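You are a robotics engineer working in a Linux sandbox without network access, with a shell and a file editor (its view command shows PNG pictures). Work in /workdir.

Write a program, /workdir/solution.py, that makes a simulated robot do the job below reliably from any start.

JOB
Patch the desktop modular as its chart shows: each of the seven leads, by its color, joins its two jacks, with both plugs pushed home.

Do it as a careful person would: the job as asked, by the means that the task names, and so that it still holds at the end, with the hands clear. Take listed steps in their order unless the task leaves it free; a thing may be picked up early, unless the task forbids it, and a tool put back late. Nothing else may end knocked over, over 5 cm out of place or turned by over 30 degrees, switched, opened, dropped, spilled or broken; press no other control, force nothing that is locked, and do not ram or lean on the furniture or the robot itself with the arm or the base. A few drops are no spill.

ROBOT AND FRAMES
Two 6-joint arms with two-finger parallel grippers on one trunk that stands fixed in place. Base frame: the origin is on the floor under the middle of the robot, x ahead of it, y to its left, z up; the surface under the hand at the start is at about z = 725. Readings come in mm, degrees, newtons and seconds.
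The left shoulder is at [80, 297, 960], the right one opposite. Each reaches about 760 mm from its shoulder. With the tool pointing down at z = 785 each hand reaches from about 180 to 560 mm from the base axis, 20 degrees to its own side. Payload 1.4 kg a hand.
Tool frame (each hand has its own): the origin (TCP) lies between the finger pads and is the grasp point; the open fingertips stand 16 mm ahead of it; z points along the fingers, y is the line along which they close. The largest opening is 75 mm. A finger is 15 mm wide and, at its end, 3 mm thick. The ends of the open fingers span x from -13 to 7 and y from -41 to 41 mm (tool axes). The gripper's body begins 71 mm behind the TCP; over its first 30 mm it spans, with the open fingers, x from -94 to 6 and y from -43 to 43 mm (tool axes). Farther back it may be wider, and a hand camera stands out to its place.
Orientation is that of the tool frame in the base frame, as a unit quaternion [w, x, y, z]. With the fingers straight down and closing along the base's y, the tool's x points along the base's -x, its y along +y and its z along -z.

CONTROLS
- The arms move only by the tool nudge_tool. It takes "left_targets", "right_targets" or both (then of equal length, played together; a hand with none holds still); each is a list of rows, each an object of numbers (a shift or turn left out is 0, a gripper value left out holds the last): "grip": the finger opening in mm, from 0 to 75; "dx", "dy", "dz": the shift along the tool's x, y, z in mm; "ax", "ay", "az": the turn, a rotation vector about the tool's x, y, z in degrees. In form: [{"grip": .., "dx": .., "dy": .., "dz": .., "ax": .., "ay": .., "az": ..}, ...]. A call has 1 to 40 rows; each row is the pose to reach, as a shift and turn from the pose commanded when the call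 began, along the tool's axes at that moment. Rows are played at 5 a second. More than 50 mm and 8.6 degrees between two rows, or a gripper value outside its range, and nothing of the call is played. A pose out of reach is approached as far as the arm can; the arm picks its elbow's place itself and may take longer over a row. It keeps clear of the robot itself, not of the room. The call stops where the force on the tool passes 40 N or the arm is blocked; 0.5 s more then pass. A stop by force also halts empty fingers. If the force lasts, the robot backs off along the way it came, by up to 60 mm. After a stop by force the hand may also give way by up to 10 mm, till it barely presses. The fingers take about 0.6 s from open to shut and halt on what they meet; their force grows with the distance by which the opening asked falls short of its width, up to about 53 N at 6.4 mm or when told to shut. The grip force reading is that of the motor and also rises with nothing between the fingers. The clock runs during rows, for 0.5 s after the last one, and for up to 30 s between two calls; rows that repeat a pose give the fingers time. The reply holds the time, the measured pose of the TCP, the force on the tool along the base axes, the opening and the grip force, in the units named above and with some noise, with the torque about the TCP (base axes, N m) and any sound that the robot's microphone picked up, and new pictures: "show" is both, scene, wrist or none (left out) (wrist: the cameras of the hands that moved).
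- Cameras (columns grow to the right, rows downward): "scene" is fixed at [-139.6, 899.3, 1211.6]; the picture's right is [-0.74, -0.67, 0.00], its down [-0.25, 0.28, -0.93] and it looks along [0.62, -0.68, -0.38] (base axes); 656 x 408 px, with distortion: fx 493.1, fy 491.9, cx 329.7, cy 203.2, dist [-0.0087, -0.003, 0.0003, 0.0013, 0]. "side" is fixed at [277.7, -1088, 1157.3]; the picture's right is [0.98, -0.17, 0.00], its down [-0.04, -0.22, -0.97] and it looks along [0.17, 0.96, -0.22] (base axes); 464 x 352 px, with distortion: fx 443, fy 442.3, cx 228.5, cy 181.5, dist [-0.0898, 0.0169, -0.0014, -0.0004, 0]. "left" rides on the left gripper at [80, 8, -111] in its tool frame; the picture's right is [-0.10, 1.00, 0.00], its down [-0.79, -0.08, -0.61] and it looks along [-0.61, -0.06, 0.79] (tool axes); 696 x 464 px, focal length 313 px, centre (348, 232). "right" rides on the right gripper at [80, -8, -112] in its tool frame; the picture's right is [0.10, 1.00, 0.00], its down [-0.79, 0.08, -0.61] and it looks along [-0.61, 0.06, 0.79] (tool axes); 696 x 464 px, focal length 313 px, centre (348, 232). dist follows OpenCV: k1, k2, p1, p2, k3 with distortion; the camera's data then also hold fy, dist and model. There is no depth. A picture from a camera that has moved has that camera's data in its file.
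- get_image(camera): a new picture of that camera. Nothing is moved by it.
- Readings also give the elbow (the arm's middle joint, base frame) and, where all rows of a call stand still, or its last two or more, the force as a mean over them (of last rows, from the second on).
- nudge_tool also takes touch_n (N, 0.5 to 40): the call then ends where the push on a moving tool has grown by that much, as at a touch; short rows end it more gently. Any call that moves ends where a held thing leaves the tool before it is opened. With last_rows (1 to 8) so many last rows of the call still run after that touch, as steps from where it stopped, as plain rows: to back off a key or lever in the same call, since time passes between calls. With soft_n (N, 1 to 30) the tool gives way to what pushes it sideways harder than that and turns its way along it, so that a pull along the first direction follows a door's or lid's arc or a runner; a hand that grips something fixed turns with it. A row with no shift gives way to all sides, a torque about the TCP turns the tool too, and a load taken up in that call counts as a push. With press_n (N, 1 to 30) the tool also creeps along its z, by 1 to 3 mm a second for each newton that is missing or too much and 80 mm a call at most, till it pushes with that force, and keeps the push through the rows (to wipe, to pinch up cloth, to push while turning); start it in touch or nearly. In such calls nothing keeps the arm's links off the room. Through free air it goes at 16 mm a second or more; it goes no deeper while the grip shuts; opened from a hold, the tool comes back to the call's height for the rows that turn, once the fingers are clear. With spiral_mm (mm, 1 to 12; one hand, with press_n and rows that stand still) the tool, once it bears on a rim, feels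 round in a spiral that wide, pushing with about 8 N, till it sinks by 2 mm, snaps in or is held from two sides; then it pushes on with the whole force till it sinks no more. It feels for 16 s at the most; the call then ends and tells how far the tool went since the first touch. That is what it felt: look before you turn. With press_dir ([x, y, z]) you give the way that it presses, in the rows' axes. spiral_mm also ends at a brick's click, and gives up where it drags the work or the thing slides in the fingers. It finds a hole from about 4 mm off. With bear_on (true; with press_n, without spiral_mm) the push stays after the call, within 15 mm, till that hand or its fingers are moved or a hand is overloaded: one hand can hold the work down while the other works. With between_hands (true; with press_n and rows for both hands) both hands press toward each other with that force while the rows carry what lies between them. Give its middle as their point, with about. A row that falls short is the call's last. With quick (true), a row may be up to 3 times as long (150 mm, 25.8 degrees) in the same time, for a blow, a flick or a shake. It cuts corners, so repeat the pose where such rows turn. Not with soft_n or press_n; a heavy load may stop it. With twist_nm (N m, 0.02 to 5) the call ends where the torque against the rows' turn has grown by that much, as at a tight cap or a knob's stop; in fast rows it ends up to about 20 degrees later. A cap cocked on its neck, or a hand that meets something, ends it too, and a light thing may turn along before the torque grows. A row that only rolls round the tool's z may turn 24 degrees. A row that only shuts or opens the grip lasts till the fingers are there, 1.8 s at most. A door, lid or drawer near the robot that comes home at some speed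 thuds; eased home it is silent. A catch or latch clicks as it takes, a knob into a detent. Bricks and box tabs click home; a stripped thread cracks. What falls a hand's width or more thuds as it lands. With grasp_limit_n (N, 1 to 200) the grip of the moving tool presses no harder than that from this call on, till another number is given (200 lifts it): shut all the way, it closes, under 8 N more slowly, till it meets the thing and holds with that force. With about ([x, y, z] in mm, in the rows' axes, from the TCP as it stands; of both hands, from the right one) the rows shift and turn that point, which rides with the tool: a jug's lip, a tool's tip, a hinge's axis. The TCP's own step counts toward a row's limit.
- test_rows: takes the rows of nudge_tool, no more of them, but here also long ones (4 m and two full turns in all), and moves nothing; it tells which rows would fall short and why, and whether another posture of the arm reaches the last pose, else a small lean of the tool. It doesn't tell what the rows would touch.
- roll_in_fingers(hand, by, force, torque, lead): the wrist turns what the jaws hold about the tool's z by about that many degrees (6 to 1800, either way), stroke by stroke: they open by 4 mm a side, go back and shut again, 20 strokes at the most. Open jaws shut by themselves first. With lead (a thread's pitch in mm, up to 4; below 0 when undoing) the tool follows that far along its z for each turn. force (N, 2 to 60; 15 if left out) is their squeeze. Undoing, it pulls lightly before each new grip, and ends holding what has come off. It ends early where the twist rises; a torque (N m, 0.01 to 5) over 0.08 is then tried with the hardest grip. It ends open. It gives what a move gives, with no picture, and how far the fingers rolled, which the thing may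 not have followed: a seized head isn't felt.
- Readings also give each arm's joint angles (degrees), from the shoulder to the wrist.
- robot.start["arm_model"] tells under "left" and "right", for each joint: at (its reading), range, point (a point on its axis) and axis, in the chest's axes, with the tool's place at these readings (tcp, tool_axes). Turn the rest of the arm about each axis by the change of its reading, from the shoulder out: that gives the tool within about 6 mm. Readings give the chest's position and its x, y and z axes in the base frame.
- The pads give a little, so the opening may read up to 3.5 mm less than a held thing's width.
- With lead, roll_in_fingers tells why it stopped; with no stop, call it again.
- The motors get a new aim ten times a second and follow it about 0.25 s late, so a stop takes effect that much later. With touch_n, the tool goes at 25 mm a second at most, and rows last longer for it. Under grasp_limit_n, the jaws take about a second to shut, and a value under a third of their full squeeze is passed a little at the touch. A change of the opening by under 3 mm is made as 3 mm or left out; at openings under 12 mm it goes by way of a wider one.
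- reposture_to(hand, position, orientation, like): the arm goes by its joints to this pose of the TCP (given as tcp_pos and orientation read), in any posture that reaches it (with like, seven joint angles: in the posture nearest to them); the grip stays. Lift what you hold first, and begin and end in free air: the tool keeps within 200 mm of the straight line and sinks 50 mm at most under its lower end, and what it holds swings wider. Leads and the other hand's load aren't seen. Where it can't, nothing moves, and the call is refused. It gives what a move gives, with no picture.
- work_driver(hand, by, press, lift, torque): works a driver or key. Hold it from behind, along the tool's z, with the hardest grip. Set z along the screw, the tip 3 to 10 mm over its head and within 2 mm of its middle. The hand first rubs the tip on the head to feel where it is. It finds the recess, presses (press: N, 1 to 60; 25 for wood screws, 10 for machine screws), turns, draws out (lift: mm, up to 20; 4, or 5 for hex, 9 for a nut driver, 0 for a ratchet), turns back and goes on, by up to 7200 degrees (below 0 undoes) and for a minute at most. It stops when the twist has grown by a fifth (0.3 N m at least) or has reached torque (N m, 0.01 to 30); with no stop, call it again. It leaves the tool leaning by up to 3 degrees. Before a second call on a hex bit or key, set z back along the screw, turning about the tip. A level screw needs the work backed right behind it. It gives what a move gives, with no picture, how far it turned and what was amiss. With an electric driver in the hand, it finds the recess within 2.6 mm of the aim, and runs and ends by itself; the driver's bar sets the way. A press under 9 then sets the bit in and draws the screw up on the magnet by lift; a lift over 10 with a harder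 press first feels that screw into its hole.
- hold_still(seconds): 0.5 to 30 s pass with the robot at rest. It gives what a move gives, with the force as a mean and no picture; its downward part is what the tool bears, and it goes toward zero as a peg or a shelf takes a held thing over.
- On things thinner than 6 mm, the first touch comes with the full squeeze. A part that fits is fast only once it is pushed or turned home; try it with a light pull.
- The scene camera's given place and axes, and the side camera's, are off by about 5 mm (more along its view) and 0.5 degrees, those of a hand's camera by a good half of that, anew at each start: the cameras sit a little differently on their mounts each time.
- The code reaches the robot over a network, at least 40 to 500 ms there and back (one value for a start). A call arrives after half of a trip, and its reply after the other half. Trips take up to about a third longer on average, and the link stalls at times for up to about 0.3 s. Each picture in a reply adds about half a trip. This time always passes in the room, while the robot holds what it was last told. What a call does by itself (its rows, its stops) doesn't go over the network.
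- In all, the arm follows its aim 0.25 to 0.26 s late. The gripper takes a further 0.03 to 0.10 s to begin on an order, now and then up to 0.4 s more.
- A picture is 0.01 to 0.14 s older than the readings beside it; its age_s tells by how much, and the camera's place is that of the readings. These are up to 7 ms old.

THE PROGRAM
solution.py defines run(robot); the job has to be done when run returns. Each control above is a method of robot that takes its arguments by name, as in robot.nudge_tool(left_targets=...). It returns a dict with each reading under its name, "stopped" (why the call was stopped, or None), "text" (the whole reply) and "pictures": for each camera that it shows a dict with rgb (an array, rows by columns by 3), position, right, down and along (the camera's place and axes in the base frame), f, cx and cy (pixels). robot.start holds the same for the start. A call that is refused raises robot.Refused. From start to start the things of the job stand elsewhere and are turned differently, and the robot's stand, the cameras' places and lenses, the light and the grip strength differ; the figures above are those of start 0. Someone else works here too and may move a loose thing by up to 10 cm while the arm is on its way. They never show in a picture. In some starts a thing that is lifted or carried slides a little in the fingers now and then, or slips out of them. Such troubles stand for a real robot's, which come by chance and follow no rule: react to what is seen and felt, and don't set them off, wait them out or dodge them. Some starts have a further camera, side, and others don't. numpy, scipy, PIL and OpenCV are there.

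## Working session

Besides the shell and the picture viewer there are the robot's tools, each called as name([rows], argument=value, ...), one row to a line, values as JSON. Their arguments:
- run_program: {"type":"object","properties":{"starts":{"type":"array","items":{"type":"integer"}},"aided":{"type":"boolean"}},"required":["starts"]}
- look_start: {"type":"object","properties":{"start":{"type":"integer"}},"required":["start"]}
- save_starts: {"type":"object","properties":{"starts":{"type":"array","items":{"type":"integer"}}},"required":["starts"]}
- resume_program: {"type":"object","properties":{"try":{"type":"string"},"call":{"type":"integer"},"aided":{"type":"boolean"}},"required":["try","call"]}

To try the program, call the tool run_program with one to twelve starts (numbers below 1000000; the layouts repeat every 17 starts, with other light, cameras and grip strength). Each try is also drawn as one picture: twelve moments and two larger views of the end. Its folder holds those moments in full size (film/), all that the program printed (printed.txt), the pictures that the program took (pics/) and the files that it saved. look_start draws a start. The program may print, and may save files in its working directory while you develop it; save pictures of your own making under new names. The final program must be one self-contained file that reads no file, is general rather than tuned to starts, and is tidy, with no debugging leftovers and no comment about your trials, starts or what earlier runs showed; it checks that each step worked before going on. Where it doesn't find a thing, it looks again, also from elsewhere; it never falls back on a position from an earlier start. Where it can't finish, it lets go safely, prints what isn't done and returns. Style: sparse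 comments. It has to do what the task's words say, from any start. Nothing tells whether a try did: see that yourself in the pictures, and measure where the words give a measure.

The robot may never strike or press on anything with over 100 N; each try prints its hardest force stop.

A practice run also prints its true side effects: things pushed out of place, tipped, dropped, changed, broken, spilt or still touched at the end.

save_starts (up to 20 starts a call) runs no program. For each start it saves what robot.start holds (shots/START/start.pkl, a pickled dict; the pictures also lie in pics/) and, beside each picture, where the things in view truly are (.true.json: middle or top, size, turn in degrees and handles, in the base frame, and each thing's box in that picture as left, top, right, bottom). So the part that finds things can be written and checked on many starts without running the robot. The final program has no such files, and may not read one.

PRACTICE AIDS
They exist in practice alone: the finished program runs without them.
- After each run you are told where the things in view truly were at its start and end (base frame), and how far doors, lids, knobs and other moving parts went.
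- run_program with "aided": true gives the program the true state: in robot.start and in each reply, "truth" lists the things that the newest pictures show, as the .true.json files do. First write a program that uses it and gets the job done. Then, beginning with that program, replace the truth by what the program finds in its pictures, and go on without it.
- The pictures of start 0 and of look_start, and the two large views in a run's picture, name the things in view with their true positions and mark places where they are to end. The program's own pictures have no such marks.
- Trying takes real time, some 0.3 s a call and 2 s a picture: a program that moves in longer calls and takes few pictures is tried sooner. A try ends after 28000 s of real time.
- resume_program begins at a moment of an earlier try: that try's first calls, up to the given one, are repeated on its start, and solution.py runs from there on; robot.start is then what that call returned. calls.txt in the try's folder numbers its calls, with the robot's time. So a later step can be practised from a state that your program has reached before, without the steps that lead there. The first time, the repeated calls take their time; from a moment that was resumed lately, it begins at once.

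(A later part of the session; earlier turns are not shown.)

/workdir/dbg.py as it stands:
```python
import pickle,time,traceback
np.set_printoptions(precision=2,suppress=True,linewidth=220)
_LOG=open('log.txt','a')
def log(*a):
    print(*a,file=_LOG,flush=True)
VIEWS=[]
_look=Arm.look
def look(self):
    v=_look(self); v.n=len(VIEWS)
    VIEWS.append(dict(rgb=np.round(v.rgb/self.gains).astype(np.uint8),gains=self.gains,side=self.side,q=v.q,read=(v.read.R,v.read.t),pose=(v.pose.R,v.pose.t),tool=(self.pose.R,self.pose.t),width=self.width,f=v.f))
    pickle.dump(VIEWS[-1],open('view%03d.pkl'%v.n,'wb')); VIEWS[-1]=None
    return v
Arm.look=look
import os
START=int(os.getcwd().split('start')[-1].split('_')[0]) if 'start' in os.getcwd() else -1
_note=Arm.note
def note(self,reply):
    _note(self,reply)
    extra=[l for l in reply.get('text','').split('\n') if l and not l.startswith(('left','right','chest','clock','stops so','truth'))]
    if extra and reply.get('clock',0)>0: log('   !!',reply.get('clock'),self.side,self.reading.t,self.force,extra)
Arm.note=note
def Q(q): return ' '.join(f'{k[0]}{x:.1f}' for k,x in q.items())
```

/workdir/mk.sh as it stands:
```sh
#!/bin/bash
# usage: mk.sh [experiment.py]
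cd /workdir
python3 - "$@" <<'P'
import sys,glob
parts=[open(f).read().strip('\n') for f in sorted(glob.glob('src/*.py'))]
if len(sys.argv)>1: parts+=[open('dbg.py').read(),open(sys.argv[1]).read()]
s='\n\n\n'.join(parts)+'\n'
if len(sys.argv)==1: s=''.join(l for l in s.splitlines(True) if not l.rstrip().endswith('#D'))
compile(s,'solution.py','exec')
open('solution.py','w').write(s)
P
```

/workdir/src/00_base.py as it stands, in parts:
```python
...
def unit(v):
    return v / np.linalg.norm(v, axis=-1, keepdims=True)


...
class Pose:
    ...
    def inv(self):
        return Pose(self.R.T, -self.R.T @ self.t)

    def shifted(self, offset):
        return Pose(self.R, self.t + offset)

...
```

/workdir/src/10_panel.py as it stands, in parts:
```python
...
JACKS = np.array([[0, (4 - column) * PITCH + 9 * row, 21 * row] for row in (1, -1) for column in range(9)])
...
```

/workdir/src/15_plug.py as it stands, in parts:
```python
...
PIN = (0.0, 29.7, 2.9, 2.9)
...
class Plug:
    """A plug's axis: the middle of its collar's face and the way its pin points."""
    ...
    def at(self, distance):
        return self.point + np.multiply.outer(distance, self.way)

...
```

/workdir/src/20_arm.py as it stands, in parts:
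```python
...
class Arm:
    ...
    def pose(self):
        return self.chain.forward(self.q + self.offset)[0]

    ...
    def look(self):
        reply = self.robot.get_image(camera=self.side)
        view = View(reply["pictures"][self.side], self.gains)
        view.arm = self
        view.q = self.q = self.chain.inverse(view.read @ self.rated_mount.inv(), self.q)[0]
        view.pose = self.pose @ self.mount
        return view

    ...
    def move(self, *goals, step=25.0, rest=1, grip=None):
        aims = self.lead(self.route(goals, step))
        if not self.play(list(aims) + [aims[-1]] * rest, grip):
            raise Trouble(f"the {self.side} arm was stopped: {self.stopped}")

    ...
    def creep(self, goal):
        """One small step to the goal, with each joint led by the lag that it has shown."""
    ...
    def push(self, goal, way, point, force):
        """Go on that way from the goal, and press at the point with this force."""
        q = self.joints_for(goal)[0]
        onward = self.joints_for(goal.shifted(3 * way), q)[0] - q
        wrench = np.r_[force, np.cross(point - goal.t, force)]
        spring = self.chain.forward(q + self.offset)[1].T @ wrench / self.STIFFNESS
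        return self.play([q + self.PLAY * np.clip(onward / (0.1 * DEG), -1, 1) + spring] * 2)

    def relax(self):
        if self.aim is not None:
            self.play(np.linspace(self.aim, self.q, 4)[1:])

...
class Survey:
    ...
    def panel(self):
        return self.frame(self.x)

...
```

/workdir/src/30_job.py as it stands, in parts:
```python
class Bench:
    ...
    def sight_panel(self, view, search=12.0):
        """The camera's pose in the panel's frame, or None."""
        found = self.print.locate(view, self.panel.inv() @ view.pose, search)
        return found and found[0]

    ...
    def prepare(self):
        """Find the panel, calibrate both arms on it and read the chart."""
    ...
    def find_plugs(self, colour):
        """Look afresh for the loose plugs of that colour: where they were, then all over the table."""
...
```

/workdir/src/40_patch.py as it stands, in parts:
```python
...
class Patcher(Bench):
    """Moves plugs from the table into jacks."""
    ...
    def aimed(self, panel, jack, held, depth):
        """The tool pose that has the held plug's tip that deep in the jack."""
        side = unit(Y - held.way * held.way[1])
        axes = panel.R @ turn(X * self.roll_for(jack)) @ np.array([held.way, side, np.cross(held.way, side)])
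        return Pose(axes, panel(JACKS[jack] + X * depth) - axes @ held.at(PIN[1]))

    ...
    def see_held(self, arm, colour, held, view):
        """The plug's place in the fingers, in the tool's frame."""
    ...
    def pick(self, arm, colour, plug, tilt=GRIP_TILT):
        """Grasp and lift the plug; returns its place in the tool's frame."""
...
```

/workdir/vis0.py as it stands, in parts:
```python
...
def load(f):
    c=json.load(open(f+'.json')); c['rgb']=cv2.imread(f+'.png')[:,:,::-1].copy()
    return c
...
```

```bash
cd /workdir && awk '/^PATCH 277/,/^PATCH 526/' runs/011_start1/log.txt | grep -v cand | cut -c1-170 | head -70; awk '/^PATCH 72/,/^PATCH 208/' runs/011_start2/log.txt | grep -v cand | cut -c1-170 | head -90
```

```text
PATCH 277 green 12 left [-142.16  203.45  -41.69] -2 [19, -57] roll 0
 hover 37 green [-142.58  204.21  -36.84] yaw -1.9 pitch -2.1 moved [-0.29  0.82  4.84]
  above [-1.1  -0.34 -6.87] [ 0.2  0.  -2.7]
  down [5.18 2.97 0.62] [-0.7  0.1  1.9]
  closed 12.4 [4.08 2.72 0.18] [0.7 1.5 2.6]
  held 38 12.4 pred [-3.89  0.   14.41] [-42.42   0.    46.28] seen [-3.52  0.32 14.67] [-42.08   0.66  46.5 ] b0.2 c0.0 p0.0 f0.3 r0.1 t0.4
  held 39 12.4 pred [-3.89  0.   14.41] [-42.42   0.    46.28] seen [-2.75 -0.13 15.06] [-41.78  -1.42  46.28] b0.0 c0.0 p0.3 f0.7 r0.1 t0.3
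  local True [ 0.14 -0.53 -0.82]
   creep [-10.34   0.99   0.5 ] [-0.8  0.8 -0.8]
   creep [-11.22   0.87  -4.8 ] [-3.4  1.1  1.3]
   creep [-10.81   0.72  -4.4 ] [-0.3  0.7 -2.3]
   creep [-8.46  0.35  0.31] [ 1.1  1.  -3.2]
   creep [-9.58  0.65 -2.87] [-3.2  0.5  2.5]
   creep [-6.66 -0.1  -0.61] [-0.7  0.9 -3.4]
   creep [-7.13  0.56 -1.43] [-3.1  0.8  0.7]
   creep [-3.06  0.47  0.05] [-3.5  0.7  1.3]
   creep [-2.52  0.91 -2.12] [-3.6  1.   0.9]
   push 0 [-1.81  0.76 -3.34] [-5.1  1.   1.9]
   push 0 [-1.82  0.72 -3.51] [-5.6  0.6  4. ]
   push 2 [-1.3   0.39 -3.51] [-7.5  0.6  2.7]
   push 4 [-0.84  0.14 -3.03] [-7.9  1.7  2.9]
   push 5 [-0.66  0.06 -3.06] [-8.8  2.6  3.2]
   push 5 [-0.65 -0.04 -3.06] [-9.   1.8  2.9]
  relaxed [-1.82  0.31 -3.77] [-1.8  0.8  1.7]
  held 40 12.4 pred [-3.32 -0.07 14.73] [-42.1   -0.71  46.28] seen [-2.74 -0.17 14.96] [-42.08  -1.16  45.81] b0.1 c0.0 p0.2 f0.7 r0.2 t0.3
  local True [ 0.07 -0.04 -1.05]
   creep [-11.46  -0.5   -1.78] [-3.5  1.1  1.4]
   creep [-10.78  -0.54  -1.62] [-4.   1.7  0.7]
   creep [-6.68 -0.11  1.05] [-3.   1.4  0.3]
   creep [-4.86  0.07 -0.34] [-3.3  0.4  1.5]
   creep [-2.69  0.37  0.37] [-4.   0.7  1.6]
   push 0 [-2.77  1.5  -4.51] [-4.2  0.6  0.8]
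   push 0 [-2.86  1.28 -4.64] [-4.6  0.8  1.6]
   push 2 [-2.46  0.5  -4.54] [-6.1  0.9  2.2]
   push 4 [-1.9   0.02 -4.2 ] [-6.9  0.9  2. ]
   push 5 [-1.42  0.3  -3.99] [-8.6  1.9  0.8]
   push 5 [-1.42  0.3  -3.99] [-8.3  1.1  1.1]
  relaxed [-2.76  0.4  -4.53] [-1.3 -0.4  1. ]
  held 41 12.4 pred [-3.03 -0.12 14.84] [-42.09  -0.94  46.05] seen [-2.7  -0.11 14.95] [-42.29  -1.18  45.47] b0.0 c0.0 p0.5 f0.7 r0.2 t0.3
  local True [-0.02 -0.18 -1.28]
   creep [-12.48  -0.38  -1.68] [-2.5  2.1  0.7]
   creep [-9.57 -0.29  0.22] [-2.9  0.6  0.9]
   creep [-7.57 -0.66  0.12] [-3.5  2.1  0.5]
   creep [-4.79 -0.23 -0.96] [-3.5  0.2  0.6]
   creep [-4.67 -0.52 -0.86] [-4.1  1.1  1.3]
   creep [-3.15 -0.3   0.46] [-4.2  1.3  1.5]
   creep [-1.75  0.2  -1.55] [-4.3  0.2  1.3]
   push 0 [-2.35  0.59 -5.02] [-3.6 -0.1  2.2]
   push 0 [-2.34  0.49 -5.12] [-4.9  0.3  2.3]
   push 2 [-1.8   1.2  -4.68] [-4.4  1.4  1.3]
   push 4 [-1.34  0.69 -4.39] [-6.3 -0.1 -0.1]
   push 5 [-0.95  0.12 -4.32] [-7.1  1.9  0.4]
   push 5 [-0.76  0.15 -4.22] [-7.6  0.9  1.2]
  relaxed [-1.87  0.04 -4.62] [-2.6 -0.3  1.7]
  held 42 12.4 pred [-2.86 -0.12 14.9 ] [-42.19  -1.06  45.76] seen [-2.66 -0.14 14.92] [-42.38  -1.24  45.28] b0.0 c0.0 p0.5 f0.7 r0.2 t0.3
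  local True [ 0.1  -0.18 -1.28]
   creep [-13.74  -0.75  -1.03] [-3.8  0.8  0.9]
   creep [-12.14   0.71  -0.93] [-4.   0.6  1.3]
   creep [-12.27   1.15  -2.59] [-4.2  0.3  1.8]
   creep [-10.6    0.15  -1.53] [-3.6  1.3  2.2]
   creep [-5.96  0.61  1.5 ] [-3.7  1.4  2. ]
   creep [-4.07  0.49 -0.35] [-4.3  0.8  0.3]
   creep [-2.96  0.35 -1.59] [-4.1  0.9  2.5]
   push 0 [-3.72  0.5  -5.42] [-4.3  0.3  0.7]
   push 0 [-3.51  0.43 -5.32] [-3.2  0.5  0.8]
   push 2 [-2.91  0.62 -4.94] [-5.2  1.5  2.1]
   push 4 [-2.39  0.4  -4.81] [-7.7  1.7  2.8]
   push 5 [-2.08  0.97 -4.4 ] [-8.4  1.1  0.8]
   push 5 [-2.1   0.39 -4.39] [-8.1  1.6  1.6]
  relaxed [-3.56  0.32 -5.21] [-0.7  0.5  0.2]
PATCH 72 purple 5 right [-119.64 -139.47  -38.64] 2 [54, 38] roll 0
 hover 19 purple [-121.77 -138.    -35.29] yaw 2.3 pitch -0.9 moved [-2.27  1.25  3.36]
  above [-1.22  0.26 -5.97] [-2.3 -2.1  2.1]
  down [1.18 0.53 1.21] [ 0.5 -0.2  2.1]
  closed 12.4 [0.87 0.52 1.12] [ 0.7 -0.7  2.2]
  held 20 12.4 pred [-2.04  0.   11.93] [-40.37   0.    44.03] seen [-2.26  0.14 11.76] [-41.04  -0.06  43.32] b0.0 c0.0 p0.3 f0.0 r0.1 t1.0
  held 21 12.4 pred [-2.04  0.   11.93] [-40.37   0.    44.03] seen [-1.3  -0.02 12.2 ] [-40.38  -0.57  43.38] b0.0 c0.0 p0.7 f0.4 r0.3 t1.0
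  local True [ 1.79 -2.04  1.27]
   creep [-11.06  -1.02  -0.67] [-6.1 -6.2  0.2]
   creep [-7.66  1.29  1.54] [-4.9 -5.3 -0.2]
   creep [-6.88 -1.06 -0.09] [-5.2 -4.6  0.6]
   creep [-5.   -0.87 -1.35] [-5.1 -5.5 -0.1]
   creep [-3.5  -0.12 -0.12] [-5.1 -5.1  0.1]
   creep [-0.31  0.54 -0.08] [-5.8 -5.9  0.9]
   push 0 [-0.06  0.45 -0.29] [-6.  -6.   0.3]
   push 0 [ 0.64 -0.12 -0.44] [-5.9 -5.7 -1. ]
   push 2 [ 3.55 -0.83 -0.01] [-4.5 -4.5  0. ]
   push 4 [ 7.63 -1.44  0.35] [-8.2 -5.7 -0.8]
   home 5.0 [ 9.64 -1.63  0.57] [-9.6 -5.7  0.7] [-1.36  1.62 -1.72 -2.37  1.18 -0.68]
   home 5.0 [10.37 -1.69  0.39] [-10.5  -7.4   0.6] [-1.44  1.62 -1.58 -2.84  1.15 -0.57]
   home 7.5 [11.33 -2.63  0.76] [-11.8  -7.4   2.2] [-1.93  1.5  -1.43 -4.82  2.01 -0.52]
   home 10.0 [17.76 -2.63  1.07] [-12.2  -5.4   0. ] [-2.2   0.98 -1.17 -5.42  2.79 -0.58]
   home 10.0 [18.8  -3.48  0.93] [-15.5  -6.4   0.7] [-2.57  1.62 -2.1  -5.95  2.41 -0.76]
   home 12.5 [19.79 -4.02  0.83] [-15.4  -6.3   1.4] [-3.11  1.48 -2.06 -7.8   3.26 -0.61]
   home 15.0 [20.82 -5.    1.03] [-18.9  -6.8   2.2] [-3.5   1.56 -2.3  -9.51  4.46 -0.67]
   home 17.5 [21.99 -5.55  1.45] [-19.5  -7.3   2.7] [ -4.1    1.53  -2.47 -11.1    5.08  -0.72]
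   home 20.0 [23.25 -6.39  1.59] [-19.6  -3.5   4.6] [ -4.55   1.6   -2.8  -12.66   6.12  -0.64]
   home 20.0 [23.21 -6.69  1.39] [-23.5  -7.    3.3] [ -4.61   1.94  -3.48 -12.36   6.09  -0.7 ]
   home 22.5 [23.86 -6.99  1.51] [-22.2  -3.5   4.3] [ -5.14   1.58  -2.96 -14.46   6.9   -0.65]
   !! 113.8 right [526.2  92.9 820.7] [-23.2  -6.3   3. ] ['heard: snap']
   home 25.0 [33.5  -7.73  1.94] [-23.2  -6.3   3. ] [ -5.08   1.26  -3.5  -13.54   8.01  -0.67]
  HOME True 5 25.0 [29.26 -0.38  1.15] [3.8 5.8 2.8]
 GAP 22 purple 5 [ 0.52 -0.04 -0.41] b1.0 c1.0 p0.5 f1.0 r1.0 t0.6
PATCH 122 purple 16 right [-116.77 -184.49  -42.73] -42 [52, 33] roll 0
 hover 24 purple [-115.45 -191.33  -40.17] yaw -40.4 pitch 0.7 moved [ 2.   -6.67  2.56]
  above [ 0.31  1.71 -5.85] [-2.6 -3.6  1.1]
  down [-2.18 -1.65 -3.15] [-0.6  0.6  7.4]
  closed 12.4 [ 0.01  1.02 -2.94] [0.1 0.3 6.2]
  held 25 12.4 pred [ 1.68  0.   14.15] [-36.53   0.    46.39] seen [ 0.69  0.45 13.07] [-36.88   0.75  46.06] b0.7 c0.0 p0.3 f0.3 r0.3 t0.6
  held 26 12.4 pred [ 1.68  0.   14.15] [-36.53   0.    46.39] seen [ 2.45  0.65 13.51] [-36.55   0.12  44.79] b0.8 c0.0 p0.8 f0.0 r0.6 t0.9
  local True [ 0.47 -2.5   0.17]
   creep [-10.06   0.43   0.82] [-4.6 -2.1  1.5]
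   creep [-9.46 -0.96 -1.57] [-4.  -2.4  1.4]
   creep [-6.97 -0.42 -0.16] [-4.4 -3.3  1. ]
   creep [-5.21  0.77  1.1 ] [-4.6 -1.9  1.9]
   creep [-3.93  0.28 -1.71] [-5.6 -3.8  0.9]
   creep [1.16 0.46 1.85] [-3.7 -2.5  1.9]
   push 0 [3.93 0.91 0.51] [-5.3 -2.8  1.1]
   push 0 [ 4.97  1.04 -0.89] [-4.8 -2.4  1.6]
   home 5.0 [8.72 0.29 2.47] [-9.1 -4.1  2.8] [-1.06  1.37 -1.98 -2.37  0.52 -0.72]
   home 5.0 [11.42 -1.21 -1.39] [-6.8 -2.5  0.2] [-0.87  0.98 -1.77 -2.8   0.83 -0.64]
   home 5.0 [15.78 -1.03 -1.66] [-6.5 -2.4 -0.7] [-0.76  0.79 -1.71 -2.35  0.97 -0.65]
   home 5.0 [18.44 -1.05 -1.69] [-8.8 -4.2  1.5] [-0.84  1.02 -2.07 -2.38  0.97 -0.76]
   home 5.0 [18.67 -1.29 -1.97] [-8.5 -3.6  1.2] [-0.98  1.15 -1.93 -3.31  0.83 -0.84]
   home 7.5 [19.16 -1.71 -1.36] [-11.5  -3.7   0.4] [-1.33  1.08 -2.46 -4.91  1.4  -0.74]
   home 10.0 [19.96 -2.57 -1.07] [-13.2  -3.3   1.7] [-1.61  0.95 -2.83 -6.75  2.03 -0.76]
   home 12.5 [21.57 -2.99 -0.72] [-14.7  -4.2   0.6] [-1.94  0.79 -3.27 -8.28  2.58 -0.64]
   home 12.5 [21.75 -3.08 -0.78] [-15.2  -4.1   1.7] [-2.05  0.93 -3.47 -8.42  2.41 -0.84]
   home 15.0 [22.9  -3.47 -0.6 ] [-16.1  -4.3   2.2] [ -2.33   0.65  -3.58 -10.37   3.08  -0.75]
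   home 17.5 [26.34 -3.8  -0.08] [-15.2  -3.    1.3] [ -2.53   0.36  -3.88 -11.68   3.82  -0.65]
   home 17.5 [26.72 -4.24 -0.4 ] [-19.4  -5.1   2.2] [ -2.62   0.78  -4.56 -11.74   3.86  -0.8 ]
   home 20.0 [27.35 -4.55  0.11] [-22.   -4.7   3.2] [ -2.98   0.57  -4.63 -13.98   4.42  -0.77]
   home 22.5 [27.85 -5.05  0.43] [-23.8  -6.4   4.8] [ -3.39   0.48  -5.13 -15.71   4.82  -0.83]
   home 25.0 [28.22 -5.65  0.5 ] [-26.   -4.6   3.5] [ -3.72   0.3   -5.33 -17.86   5.45  -0.68]
  HOME False 16 27.5 [24.08 -0.8  -2.57] [-0.6  2.9  1.9]
 GAP 27 purple 16 [-16.04  -0.03  -0.31] b1.0 c1.0 p0.4 f1.0 r1.0 t0.2
  regrasp 12.2 [-0.2   2.65  0.09] [-4.  -1.7  2.3]
   home 5.0 [15.04 -1.76  0.69] [-9.6 -4.9  2.9] [-1.23  1.19 -2.18 -2.65 -0.29 -0.46]
   home 5.0 [16.4  -1.75  0.8 ] [-8.8 -3.4  3. ] [-1.12  1.29 -2.36 -2.45  0.04 -0.35]
   home 5.0 [16.84 -1.81  0.68] [-9.2 -2.9  2.4] [-1.13  1.41 -2.36 -2.84  0.12 -0.47]
   home 7.5 [17.7  -2.27  0.84] [-11.2  -4.5   2.9] [-1.45  1.15 -2.85 -4.28  0.64 -0.35]
   home 10.0 [18.45 -2.76  1.62] [-12.3  -3.6   2.1] [-1.75  1.08 -3.43 -5.89  1.26 -0.41]
   home 12.5 [19.68 -3.32  2.  ] [-14.9  -3.5   2.5] [-2.08  0.82 -3.73 -7.67  1.72 -0.3 ]
   home 12.5 [20.48 -2.98  1.89] [-16.6  -4.7   3.7] [-2.15  0.82 -3.46 -8.27  1.65 -0.42]
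   home 15.0 [21.35 -3.98  2.14] [-16.8  -4.2   3.7] [-2.37  0.7  -4.1  -9.74  2.38 -0.31]
   home 17.5 [22.19 -4.44  2.71] [-19.7  -4.1   2.8] [ -2.7    0.56  -4.59 -11.41   2.94  -0.24]
   home 20.0 [22.5  -4.75  3.15] [-20.6  -5.2   2.6] [ -3.12   0.43  -5.34 -12.73   3.32  -0.27]
   home 22.5 [28.94 -4.86  4.33] [-14.6  -3.8   0. ] [ -2.86  -0.29  -4.97 -13.88   4.81  -0.27]
   !! 195.5 right [541.2 -19.7 782.1] [-21.3  -3.9   1.6] ['heard: snap']
   home 22.5 [33.07 -5.    4.25] [-21.3  -3.9   1.6] [ -3.    -0.02  -5.24 -14.33   4.67  -0.46]
  HOME True 16 22.5 [30.08 -0.75  0.97] [-3.3  0.9  3.4]
 GAP 29 purple 16 [ 0.87 -0.14 -0.37] b1.0 c0.8 p0.1 f1.0 r1.0 t0.9
PATCH 208 orange 9 left [-86.04 209.63 -34.28] -4 [21, -57] roll 0
```

```bash
cd /workdir && ls runs/011_start1 | grep -v view; sed -n 200,204p runs/011_start1/calls.txt | cut -c1-600; head -2 runs/011_start1/log.txt | cut -c1-200; grep '^{' runs/011_start1/log.txt | cut -c200-900; cat e3.py | head -60
```

```text
calls.txt
film
film.png
log.txt
pics
printed.txt
solution.py
200 288.5 s nudge_tool
201 288.6 s get_image
202 290.3 s nudge_tool
203 295.0 s nudge_tool
204 296.1 s nudge_tool
calibrated left 7 True [518.03 191.5  779.67] -8.191967626121185 [-0.    0.01 -0.18 -2.3  -0.03  2.66] [ 5.1   2.56 -0.66]
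   cand 10 red [-164.4   352.65  -34.25] 0 b1.0 c0.9 p0.7 f1.0 r1.0 t0.4 True
 'yellow': 2, 'green': 2, 'blue': 2, 'purple': 1, 'white': 1} ['stopped', 'text', 'clock', 'left_tcp_pos', 'left_orientation', 'left_contact_force', 'left_moment', 'left_gripper_width', 'left_gripper_force', 'left_joint angles', 'left_elbow', 'right_tcp_pos', 'right_orientation', 'right_contact_force', 'right_moment', 'right_gripper_width', 'right_gripper_force', 'right_joint angles', 'right_elbow', "left joints allow a turn about the tool's z of", 'chest position', 'chest axes', 'pictures']
import pickle
def qR(q): return Rotation.from_quat([q[1],q[2],q[3],q[0]]).as_matrix()
def toolR(yaw,tilt,roll=0): return Rotation.from_euler('ZYX',[yaw,-tilt,roll],degrees=True).as_matrix()@np.diag([-1.,1,-1])
def run(robot):
    st=robot.start
    C=Chain(st['arm_model']['left'],Pose(np.array(st['chest axes']).T,st['chest position']))
    LOG=[]
    def rq(o):
        return C.inverse(Pose(qR(o['left_orientation']),o['left_tcp_pos']),np.array(o['left_joint angles'])[Chain.JOINTS]*DEG)[0]
    robot.reposture_to(hand='right',position=[300,-330,980],orientation=[0,0,1,0])
    for pos in ([480,200,880],[400,480,830]):
        G=Pose(toolR(0,30),pos); x=Rotation.from_matrix(G.R).as_quat()
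        o=robot.reposture_to(hand='left',position=pos,orientation=[x[3],x[0],x[1],x[2]])
        c0=C.inverse(G,rq(o))[0]; cmd=[G]
        LOG.append(('rep',c0,rq(o),o['clock'],o['left_contact_force'],o['left_moment']))
        def play(cs,tag,**kw):
            rows=[]
            for c in cs:
                T=C.forward(c)[0]; d=cmd[0].inv()@T
                rows.append(dict(zip(('dx','dy','dz','ax','ay','az'),map(float,np.r_[d.t,rotvec(d.R)/DEG]))))
            o=robot.nudge_tool(left_targets=rows,**kw); cmd[0]=T
            LOG.append((tag,cs[-1],rq(o),o['clock'],o['left_contact_force'],o['left_moment']))
        for k in range(3): play([c0]*3,'hold')
        sc=np.array([.4,1,1,1,1,1])
        for a in list(np.arange(.3,2.5,.3))+list(np.arange(2.1,-2.5,-.3))+list(np.arange(-2.1,.1,.3)):
            play([c0+a*sc*DEG],'ramp')
        rng=np.random.default_rng(1)
        w=np.array([.35,1.1,1.0,1.1,1.0,1.0])*np.array([1,1,1,-1,1,1])*DEG
        for rep,hi,lo,n in((1,2.0,.4,12),(2,1.5,.4,8),(2,1.2,.3,6),(1,1.4,.4,8)):
            for k in range(4):
                c=c0+rng.normal(size=6)*.4*DEG
                play([c+w*a*(-1)**i for i,a in enumerate(np.linspace(hi,lo,n)) for _ in range(rep)]+[c],'dith%d_%.1f'%(rep,hi))
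    pickle.dump(LOG,open('log.pkl','wb'))
```

```bash
cd /workdir && ls runs/004_start0 runs/005_start0 | head -20; python3 - <<'P'
import pickle,numpy as np,glob
np.set_printoptions(precision=2,suppress=True,linewidth=200)
for f in glob.glob('runs/00[45]_start*/log.pkl'):
    L=pickle.load(open(f,'rb'))
    if not isinstance(L,list) or not isinstance(L[0],tuple) or L[0][0]!='rep': continue
    print(f); c0=L[0][1]
    for t,c,q,clk,F,M in L[:38]: print(t,round(clk,1),np.round(np.degrees(c-c0)[1],1),np.degrees(q-c0))
P
```

```text
runs/004_start0:
calls.txt
film
film.png
log.pkl
pics
printed.txt
solution.py

runs/005_start0:
calls.txt
film
film.png
log.txt
pics
printed.txt
solution.py
view000.pkl
view001.pkl
view002.pkl
runs/004_start0/log.pkl
rep 2.7 0.0 [-0.33 -0.33 -0.47  4.43 -1.61 -0.89]
hold 4.0 0.0 [-0.26 -0.34 -0.52  0.77 -0.8  -0.53]
hold 5.3 0.0 [-0.26 -0.35 -0.46  0.73 -0.8  -0.53]
hold 6.6 0.0 [-0.26 -0.36 -0.42  0.7  -0.8  -0.53]
ramp 7.5 0.3 [-0.25 -0.35 -0.39  0.69 -0.63 -0.32]
ramp 8.3 0.6 [-0.16 -0.25 -0.38  0.76 -0.37 -0.17]
ramp 9.2 0.9 [-0.03 -0.29  0.04  0.65  0.18  0.19]
ramp 10.1 1.2 [ 0.17 -0.04  0.22  0.8   0.58  0.69]
ramp 11.0 1.5 [0.28 0.52 0.42 0.79 0.68 0.83]
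ramp 12.1 1.8 [0.46 0.62 1.26 0.82 1.07 1.34]
ramp 12.9 2.1 [0.47 0.78 1.72 0.85 1.23 1.24]
ramp 13.8 2.4 [0.59 1.09 1.99 1.36 1.59 1.84]
ramp 14.7 2.1 [0.55 1.03 2.21 1.44 1.62 1.81]
ramp 15.6 1.8 [0.55 1.04 2.17 1.47 1.62 1.81]
ramp 16.5 1.5 [0.49 1.06 2.13 1.49 1.6  1.76]
ramp 17.3 1.2 [0.48 1.09 1.97 1.6  1.59 1.74]
ramp 18.2 0.9 [0.33 0.98 1.84 1.44 1.37 1.49]
ramp 19.1 0.6 [0.32 1.07 1.57 1.7  1.29 1.27]
ramp 20.0 0.3 [0.24 0.98 1.51 1.06 1.05 0.95]
ramp 20.9 0.0 [0.18 0.97 1.44 0.83 0.82 0.68]
ramp 21.8 -0.3 [0.2  1.   0.55 0.98 0.45 0.38]
ramp 22.7 -0.6 [0.16 0.95 0.63 0.33 0.33 0.22]
ramp 23.6 -0.9 [ 0.02  0.52  0.51 -0.01 -0.23 -0.33]
ramp 24.5 -1.2 [-0.01  0.41  0.14 -0.18 -0.44 -0.35]
ramp 25.4 -1.5 [-0.32  0.26 -0.26 -0.48 -0.92 -0.82]
ramp 26.2 -1.8 [-0.37 -0.11 -0.52 -0.97 -1.04 -0.91]
ramp 27.1 -2.1 [-0.33 -0.51 -0.81 -1.3  -1.16 -1.38]
ramp 28.0 -2.4 [-0.58 -0.69 -1.11 -1.58 -1.91 -1.81]
ramp 28.9 -2.1 [-0.55 -0.9  -1.   -1.82 -1.82 -1.82]
ramp 29.8 -1.8 [-0.53 -0.9  -1.   -1.82 -1.81 -1.81]
ramp 30.8 -1.5 [-0.36 -0.89 -0.95 -1.84 -1.58 -1.58]
ramp 31.7 -1.2 [-0.4  -0.89 -0.9  -1.89 -1.6  -1.62]
ramp 32.6 -0.9 [-0.34 -0.93 -0.85 -1.8  -1.59 -1.56]
ramp 33.5 -0.6 [-0.35 -0.76 -1.09 -1.34 -1.53 -1.44]
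ramp 34.4 -0.3 [-0.3  -0.76 -0.93 -1.31 -1.3  -0.97]
ramp 35.2 0.0 [-0.14 -0.83 -0.82 -1.17 -0.96 -0.66]
dith1_2.0 38.5 0.3 [-0.11  0.36  0.27 -0.89  0.07  0.1 ]
dith1_2.0 41.8 0.2 [-0.12  0.33  0.24 -0.16  0.22  0.44]
runs/004_start7/log.pkl
rep 2.5 0.0 [-0.13 -0.39 -0.8   5.21 -1.49  0.83]
hold 3.8 0.0 [-0.02 -0.44 -0.74  1.02 -0.59  0.83]
hold 5.0 0.0 [-0.05 -0.37 -0.82  1.14 -0.62  0.83]
hold 6.2 0.0 [-0.04 -0.38 -0.78  1.11 -0.62  0.83]
ramp 7.1 0.3 [ 0.02 -0.39 -0.09  0.85 -0.46  0.87]
ramp 7.9 0.6 [ 0.02 -0.3  -0.24  1.11 -0.03  0.9 ]
ramp 8.7 0.9 [ 0.01 -0.39  0.1   0.76 -0.    0.88]
ramp 9.6 1.2 [ 0.1  -0.15  0.25  0.87  0.52  0.98]
ramp 10.4 1.5 [0.21 0.08 0.69 0.89 0.84 0.95]
ramp 11.2 1.8 [0.34 0.62 0.86 0.96 1.14 0.94]
ramp 12.0 2.1 [0.47 0.78 1.47 1.14 1.37 1.33]
ramp 12.8 2.4 [0.54 1.25 1.76 1.47 1.76 1.64]
ramp 13.6 2.1 [0.57 1.35 1.62 1.76 1.82 1.67]
ramp 14.4 1.8 [0.58 1.26 1.73 1.63 1.86 1.67]
ramp 15.3 1.5 [0.56 1.26 1.7  1.65 1.85 1.65]
ramp 16.1 1.2 [0.43 1.21 1.68 1.68 1.69 1.55]
ramp 16.9 0.9 [0.43 1.23 1.61 1.72 1.66 1.43]
ramp 17.7 0.6 [0.34 1.14 1.74 1.47 1.33 1.4 ]
ramp 18.5 0.3 [0.25 1.17 1.67 1.34 1.07 1.24]
ramp 19.4 0.0 [0.19 1.17 1.53 0.97 0.6  0.78]
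ramp 20.3 -0.3 [0.25 1.16 0.79 0.87 0.57 0.66]
ramp 21.1 -0.6 [0.2  1.01 0.78 0.69 0.2  0.32]
ramp 21.9 -0.9 [ 0.17  0.65  0.65  0.38 -0.02  0.05]
ramp 22.7 -1.2 [-0.15  0.76 -0.25  0.29 -0.69 -0.28]
ramp 23.5 -1.5 [-0.23  0.34 -0.13 -0.32 -0.95 -0.7 ]
ramp 24.3 -1.8 [-0.25 -0.28 -0.61 -1.   -1.2  -1.  ]
ramp 25.2 -2.1 [-0.39 -0.42 -0.58 -1.3  -1.41 -1.1 ]
ramp 26.0 -2.4 [-0.65 -0.71 -0.99 -1.33 -2.06 -1.57]
ramp 26.8 -2.1 [-0.63 -0.74 -1.07 -1.57 -1.95 -1.49]
ramp 27.6 -1.8 [-0.58 -0.72 -1.09 -1.55 -1.82 -1.48]
ramp 28.4 -1.5 [-0.57 -0.7  -1.08 -1.57 -1.81 -1.47]
ramp 29.2 -1.2 [-0.43 -0.73 -1.03 -1.59 -1.73 -1.35]
ramp 30.1 -0.9 [-0.45 -0.61 -1.16 -1.44 -1.66 -1.38]
ramp 30.9 -0.6 [-0.46 -0.62 -1.1  -1.49 -1.67 -1.39]
ramp 31.7 -0.3 [-0.35 -0.59 -1.07 -1.47 -1.28 -1.39]
ramp 32.5 0.0 [-0.26 -0.53 -0.83 -0.91 -0.73 -0.93]
dith1_2.0 35.7 0.3 [-0.11  0.37  0.03 -0.62  0.25 -0.07]
dith1_2.0 38.9 0.2 [-0.18  0.42  0.36 -0.42  0.03  0.19]
```

```bash
cd /workdir
cat > e11.py <<'E'
def enterA(self,arm,panel,jack,held):
    tip=lambda: self.tip(arm,panel,jack,held); ahead=panel.R[:,0]
    for depth in (-10,-7.5,-5,-2.5,0,2.5):
        arm.creep(self.aimed(panel,jack,held,depth)); log('   creep',depth,tip(),arm.force)
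        if tip()[0]>4: return True
    for force in (2.5,5,5,7):
        goal=self.aimed(panel,jack,held,tip()[0]+3-.2*force)
        arm.push(goal,ahead,panel(JACKS[jack]),force*ahead); log('   push',force,tip(),arm.force)
        if tip()[0]>4: return True
    return False
def enterB(self,arm,panel,jack,held,N=3.0):
    tip=lambda: self.tip(arm,panel,jack,held); ahead=panel.R[:,0]
    for depth in (-10,-7.5,-5,-2.5,0):
        arm.creep(self.aimed(panel,jack,held,depth)); log('   creep',depth,tip(),arm.force)
        if tip()[0]>4: return True
    # press without kinematic offset
    def press(d,T,N,step):
        d3=panel.R@np.r_[0,d]
        goal=arm.pose.shifted(d3*step)
        arm.push(goal,unit(d3+1e-9) if T else ahead,arm.pose(held.at(PIN[1])),N*ahead+T*d3)
    press(np.zeros(2),0,N,0); log('   press',tip(),arm.force)
    base=min(tip()[0],0.5)
    t=tip()[1:]; d=unit(-t*[1,1]+[0,.3])
    for target in (d*2.0,-d*2.5):
        T=0.5
        for k in range(7):
            t=tip()
            if t[0]>base+2: break
            e=target-t[1:]
            if np.linalg.norm(e)<0.8 or e@target<0: break
            press(unit(e),T,N,1.0); log('   slide',target,T,tip(),arm.force)
            if (tip()[1:]-t[1:])@unit(e)<0.5: T+=1
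    for force in (3,5,6):
        if tip()[0]>4: return True
        press(np.zeros(2),0,force,0); log('   push',force,tip(),arm.force)
    return tip()[0]>4
def run(robot):
    J=Patcher(robot)
    try:
        J.prepare(); A=J.left; c='orange'
        plug=min(J.find_plugs(c),key=lambda p:p.point[1])
        held=J.pick(A,c,plug); panel=J.panel
        A.move(A.pose.shifted(Z*80))
        for n,jack in enumerate((2,3,4,13,12,11,10,1,2,3,4,13,12,11,10,1)):
            A.move(J.aimed(panel,jack,held,-45),J.aimed(panel,jack,held,-24),step=20,rest=2)
            for depth in (-20,-16,-13): A.creep(J.aimed(panel,jack,held,depth))
            view=A.look(); seen=J.see_held(A,c,held,view); cam=J.sight_panel(view)
            if cam: panel=view.pose@cam.inv()
            held=Plug((held.point+seen.point)/2,held.way+seen.way)
            kind='AB'[(n+n//8)%2]
            t0=A.reply['clock']
            ok=(enterA if kind=='A' else enterB)(J,A,panel.shifted(Z*.7),jack,held)
            A.relax()
            log('TRY',kind,jack,ok,round(A.reply['clock']-t0),J.tip(A,panel,jack,held))
            A.move(J.aimed(panel,jack,held,-24),step=6)
            if not 9<A.width<16: break
    except Exception: log(traceback.format_exc()); print('crash')
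E
./mk.sh e11.py
```

```text
(no output)
```

run_program(starts=[0,1,3,4])

```text
start 0: the program ran to its end; ended at 389 s after 300 calls; force stops 0; side effects: pb orange lead b is still touched; picture: runs/012_start0/film.png
truly, at the start (base frame, mm): red synth lead middle [333.0, 568.0, 740.0]; red synth plug middle [457.0, 582.0, 744.0], turned -92.0 degrees; red synth plug middle [456.0, 545.0, 744.0], turned -92.0 degrees; orange synth lead middle [326.0, 346.0, 740.0]; orange synth plug middle [450.0, 360.0, 744.0], turned -92.0 degrees; orange synth plug middle [449.0, 324.0, 744.0], turned -92.0 degrees; yellow synth lead middle [338.0, -194.0, 740.0]; yellow synth plug middle [462.0, -176.0, 744.0], turned -90.0 degrees; yellow synth plug middle [462.0, -213.0, 744.0], turned -90.0 degrees; green synth lead middle [328.0, 420.0, 740.0]; green synth plug middle [452.0, 434.0, 744.0], turned -92.0 degrees; green synth plug middle [451.0, 397.0, 744.0], turned -92.0 degrees; blue synth lead middle [330.0, 493.0, 740.0]; blue synth plug middle [455.0, 508.0, 744.0], turned -92.0 degrees; blue synth plug middle [453.0, 471.0, 744.0], turned -92.0 degrees; purple synth lead middle [338.0, -46.0, 740.0]
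truly, at the end (base frame, mm): red synth lead middle [333.0, 568.0, 740.0]; red synth plug middle [457.0, 582.0, 744.0], turned -92.0 degrees; red synth plug middle [456.0, 545.0, 744.0], turned -92.0 degrees; orange synth lead middle [374.0, 284.0, 761.0]; orange synth plug middle [454.0, 368.0, 744.0], turned -47.0 degrees; orange synth plug middle [486.0, 338.0, 795.0], turned -85.0 degrees; yellow synth lead middle [338.0, -194.0, 740.0]; yellow synth plug middle [462.0, -176.0, 744.0], turned -90.0 degrees; yellow synth plug middle [462.0, -213.0, 744.0], turned -90.0 degrees; green synth lead middle [328.0, 420.0, 740.0]; green synth plug middle [452.0, 434.0, 744.0], turned -92.0 degrees; green synth plug middle [451.0, 397.0, 744.0], turned -92.0 degrees; blue synth lead middle [330.0, 493.0, 740.0]; blue synth plug middle [455.0, 508.0, 744.0], turned -92.0 degrees; blue synth plug middle [453.0, 471.0, 744.0], turned -92.0 degrees; purple synth lead middle [338.0, -46.0, 740.0]

start 1: the program ran to its end; ended at 428 s after 332 calls; force stops 0; side effects: pb orange lead b is still touched; picture: runs/012_start1/film.png
truly, at the start (base frame, mm): red synth lead middle [269.0, 583.0, 740.0]; red synth plug middle [393.0, 602.0, 744.0], turned -90.0 degrees; red synth plug middle [393.0, 565.0, 744.0], turned -90.0 degrees; orange synth lead middle [268.0, 361.0, 740.0]; orange synth plug middle [392.0, 380.0, 744.0], turned -90.0 degrees; orange synth plug middle [392.0, 343.0, 744.0], turned -90.0 degrees; yellow synth lead middle [288.0, -194.0, 740.0]; yellow synth plug middle [412.0, -176.0, 744.0], turned -90.0 degrees; yellow synth plug middle [412.0, -212.0, 744.0], turned -90.0 degrees; green synth lead middle [268.0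, 435.0, 740.0]; green synth plug middle [392.0, 454.0, 744.0], turned -90.0 degrees; green synth plug middle [392.0, 417.0, 744.0], turned -90.0 degrees; blue synth lead middle [269.0, 509.0, 740.0]; blue synth plug middle [393.0, 528.0, 744.0], turned -90.0 degrees; blue synth plug middle [393.0, 491.0, 744.0], turned -90.0 degrees; purple synth lead middle [288.0, -46.0, 740.0]
truly, at the end (base frame, mm): red synth lead middle [269.0, 583.0, 740.0]; red synth plug middle [393.0, 602.0, 744.0], turned -90.0 degrees; red synth plug middle [393.0, 565.0, 744.0], turned -90.0 degrees; orange synth lead middle [339.0, 312.0, 765.0]; orange synth plug middle [402.0, 394.0, 744.0], turned -62.0 degrees; orange synth plug middle [464.0, 348.0, 798.0], turned -101.0 degrees; yellow synth lead middle [288.0, -194.0, 740.0]; yellow synth plug middle [412.0, -176.0, 744.0], turned -90.0 degrees; yellow synth plug middle [412.0, -212.0, 744.0], turned -90.0 degrees; green synth lead middle [268.0, 435.0, 740.0]; green synth plug middle [392.0, 454.0, 744.0], turned -90.0 degrees; green synth plug middle [392.0, 417.0, 744.0], turned -90.0 degrees; blue synth lead middle [269.0, 509.0, 740.0]; blue synth plug middle [393.0, 528.0, 744.0], turned -90.0 degrees; blue synth plug middle [393.0, 491.0, 744.0], turned -90.0 degrees; purple synth lead middle [288.0, -46.0, 740.0]

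start 3: the program ran to its end; ended at 422 s after 292 calls; force stops 0; side effects: pb orange lead b is still touched; picture: runs/012_start3/film.png
truly, at the start (base frame, mm): red synth lead middle [270.0, 649.0, 740.0]; red synth plug middle [393.0, 673.0, 744.0], turned -87.0 degrees; red synth plug middle [395.0, 636.0, 744.0], turned -87.0 degrees; orange synth lead middle [281.0, 427.0, 740.0]; orange synth plug middle [404.0, 452.0, 744.0], turned -87.0 degrees; orange synth plug middle [406.0, 415.0, 744.0], turned -87.0 degrees; yellow synth lead middle [281.0, -85.0, 740.0]; yellow synth plug middle [405.0, -62.0, 744.0], turned -88.0 degrees; yellow synth plug middle [406.0, -99.0, 744.0], turned -88.0 degrees; green synth lead middle [277.0, 501.0, 740.0]; green synth plug middle [400.0, 525.0, 744.0], turned -87.0 degrees; green synth plug middle [402.0, 489.0, 744.0], turned -87.0 degrees; blue synth lead middle [274.0, 575.0, 740.0]; blue synth plug middle [397.0, 600.0, 744.0], turned -87.0 degrees; blue synth plug middle [398.0, 563.0, 744.0], turned -87.0 degrees; purple synth lead middle [276.0, 63.0, 740.0]
truly, at the end (base frame, mm): red synth lead middle [270.0, 649.0, 740.0]; red synth plug middle [393.0, 673.0, 744.0], turned -87.0 degrees; red synth plug middle [395.0, 636.0, 744.0], turned -87.0 degrees; orange synth lead middle [317.0, 374.0, 757.0]; orange synth plug middle [407.0, 455.0, 744.0], turned -52.0 degrees; orange synth plug middle [428.0, 413.0, 797.0], turned -89.0 degrees; yellow synth lead middle [281.0, -85.0, 740.0]; yellow synth plug middle [405.0, -62.0, 744.0], turned -88.0 degrees; yellow synth plug middle [406.0, -99.0, 744.0], turned -88.0 degrees; green synth lead middle [277.0, 501.0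, 740.0]; green synth plug middle [400.0, 525.0, 744.0], turned -87.0 degrees; green synth plug middle [402.0, 489.0, 744.0], turned -87.0 degrees; blue synth lead middle [274.0, 575.0, 740.0]; blue synth plug middle [397.0, 600.0, 744.0], turned -87.0 degrees; blue synth plug middle [398.0, 563.0, 744.0], turned -87.0 degrees; purple synth lead middle [276.0, 63.0, 740.0]

start 4: the program ran to its end; ended at 375 s after 296 calls; force stops 0; side effects: pb orange lead b is still touched; picture: runs/012_start4/film.png
truly, at the start (base frame, mm): red synth lead middle [281.0, 563.0, 740.0]; red synth plug middle [405.0, 577.0, 744.0], turned -92.0 degrees; red synth plug middle [403.0, 540.0, 744.0], turned -92.0 degrees; orange synth lead middle [271.0, 341.0, 740.0]; orange synth plug middle [396.0, 355.0, 744.0], turned -92.0 degrees; orange synth plug middle [395.0, 318.0, 744.0], turned -92.0 degrees; yellow synth lead middle [282.0, -196.0, 740.0]; yellow synth plug middle [406.0, -179.0, 744.0], turned -91.0 degrees; yellow synth plug middle [405.0, -216.0, 744.0], turned -91.0 degrees; green synth lead middle [274.0, 415.0, 740.0]; green synth plug middle [399.0, 429.0, 744.0], turned -92.0 degrees; green synth plug middle [397.0, 392.0, 744.0], turned -92.0 degrees; blue synth lead middle [278.0, 489.0, 740.0]; blue synth plug middle [402.0, 503.0, 744.0], turned -92.0 degrees; blue synth plug middle [400.0, 466.0, 744.0], turned -92.0 degrees; purple synth lead middle [284.0, -48.0, 740.0]
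truly, at the end (base frame, mm): red synth lead middle [281.0, 563.0, 740.0]; red synth plug middle [405.0, 577.0, 744.0], turned -92.0 degrees; red synth plug middle [403.0, 540.0, 744.0], turned -92.0 degrees; orange synth lead middle [342.0, 286.0, 761.0]; orange synth plug middle [407.0, 369.0, 744.0], turned -59.0 degrees; orange synth plug middle [464.0, 331.0, 796.0], turned -93.0 degrees; yellow synth lead middle [282.0, -196.0, 740.0]; yellow synth plug middle [406.0, -179.0, 744.0], turned -91.0 degrees; yellow synth plug middle [405.0, -216.0, 744.0], turned -91.0 degrees; green synth lead middle [274.0, 416.0, 740.0]; green synth plug middle [399.0, 429.0, 744.0], turned -92.0 degrees; green synth plug middle [398.0, 393.0, 744.0], turned -92.0 degrees; blue synth lead middle [278.0, 489.0, 740.0]; blue synth plug middle [402.0, 503.0, 744.0], turned -92.0 degrees; blue synth plug middle [400.0, 466.0, 744.0], turned -92.0 degrees; purple synth lead middle [284.0, -48.0, 740.0]
```

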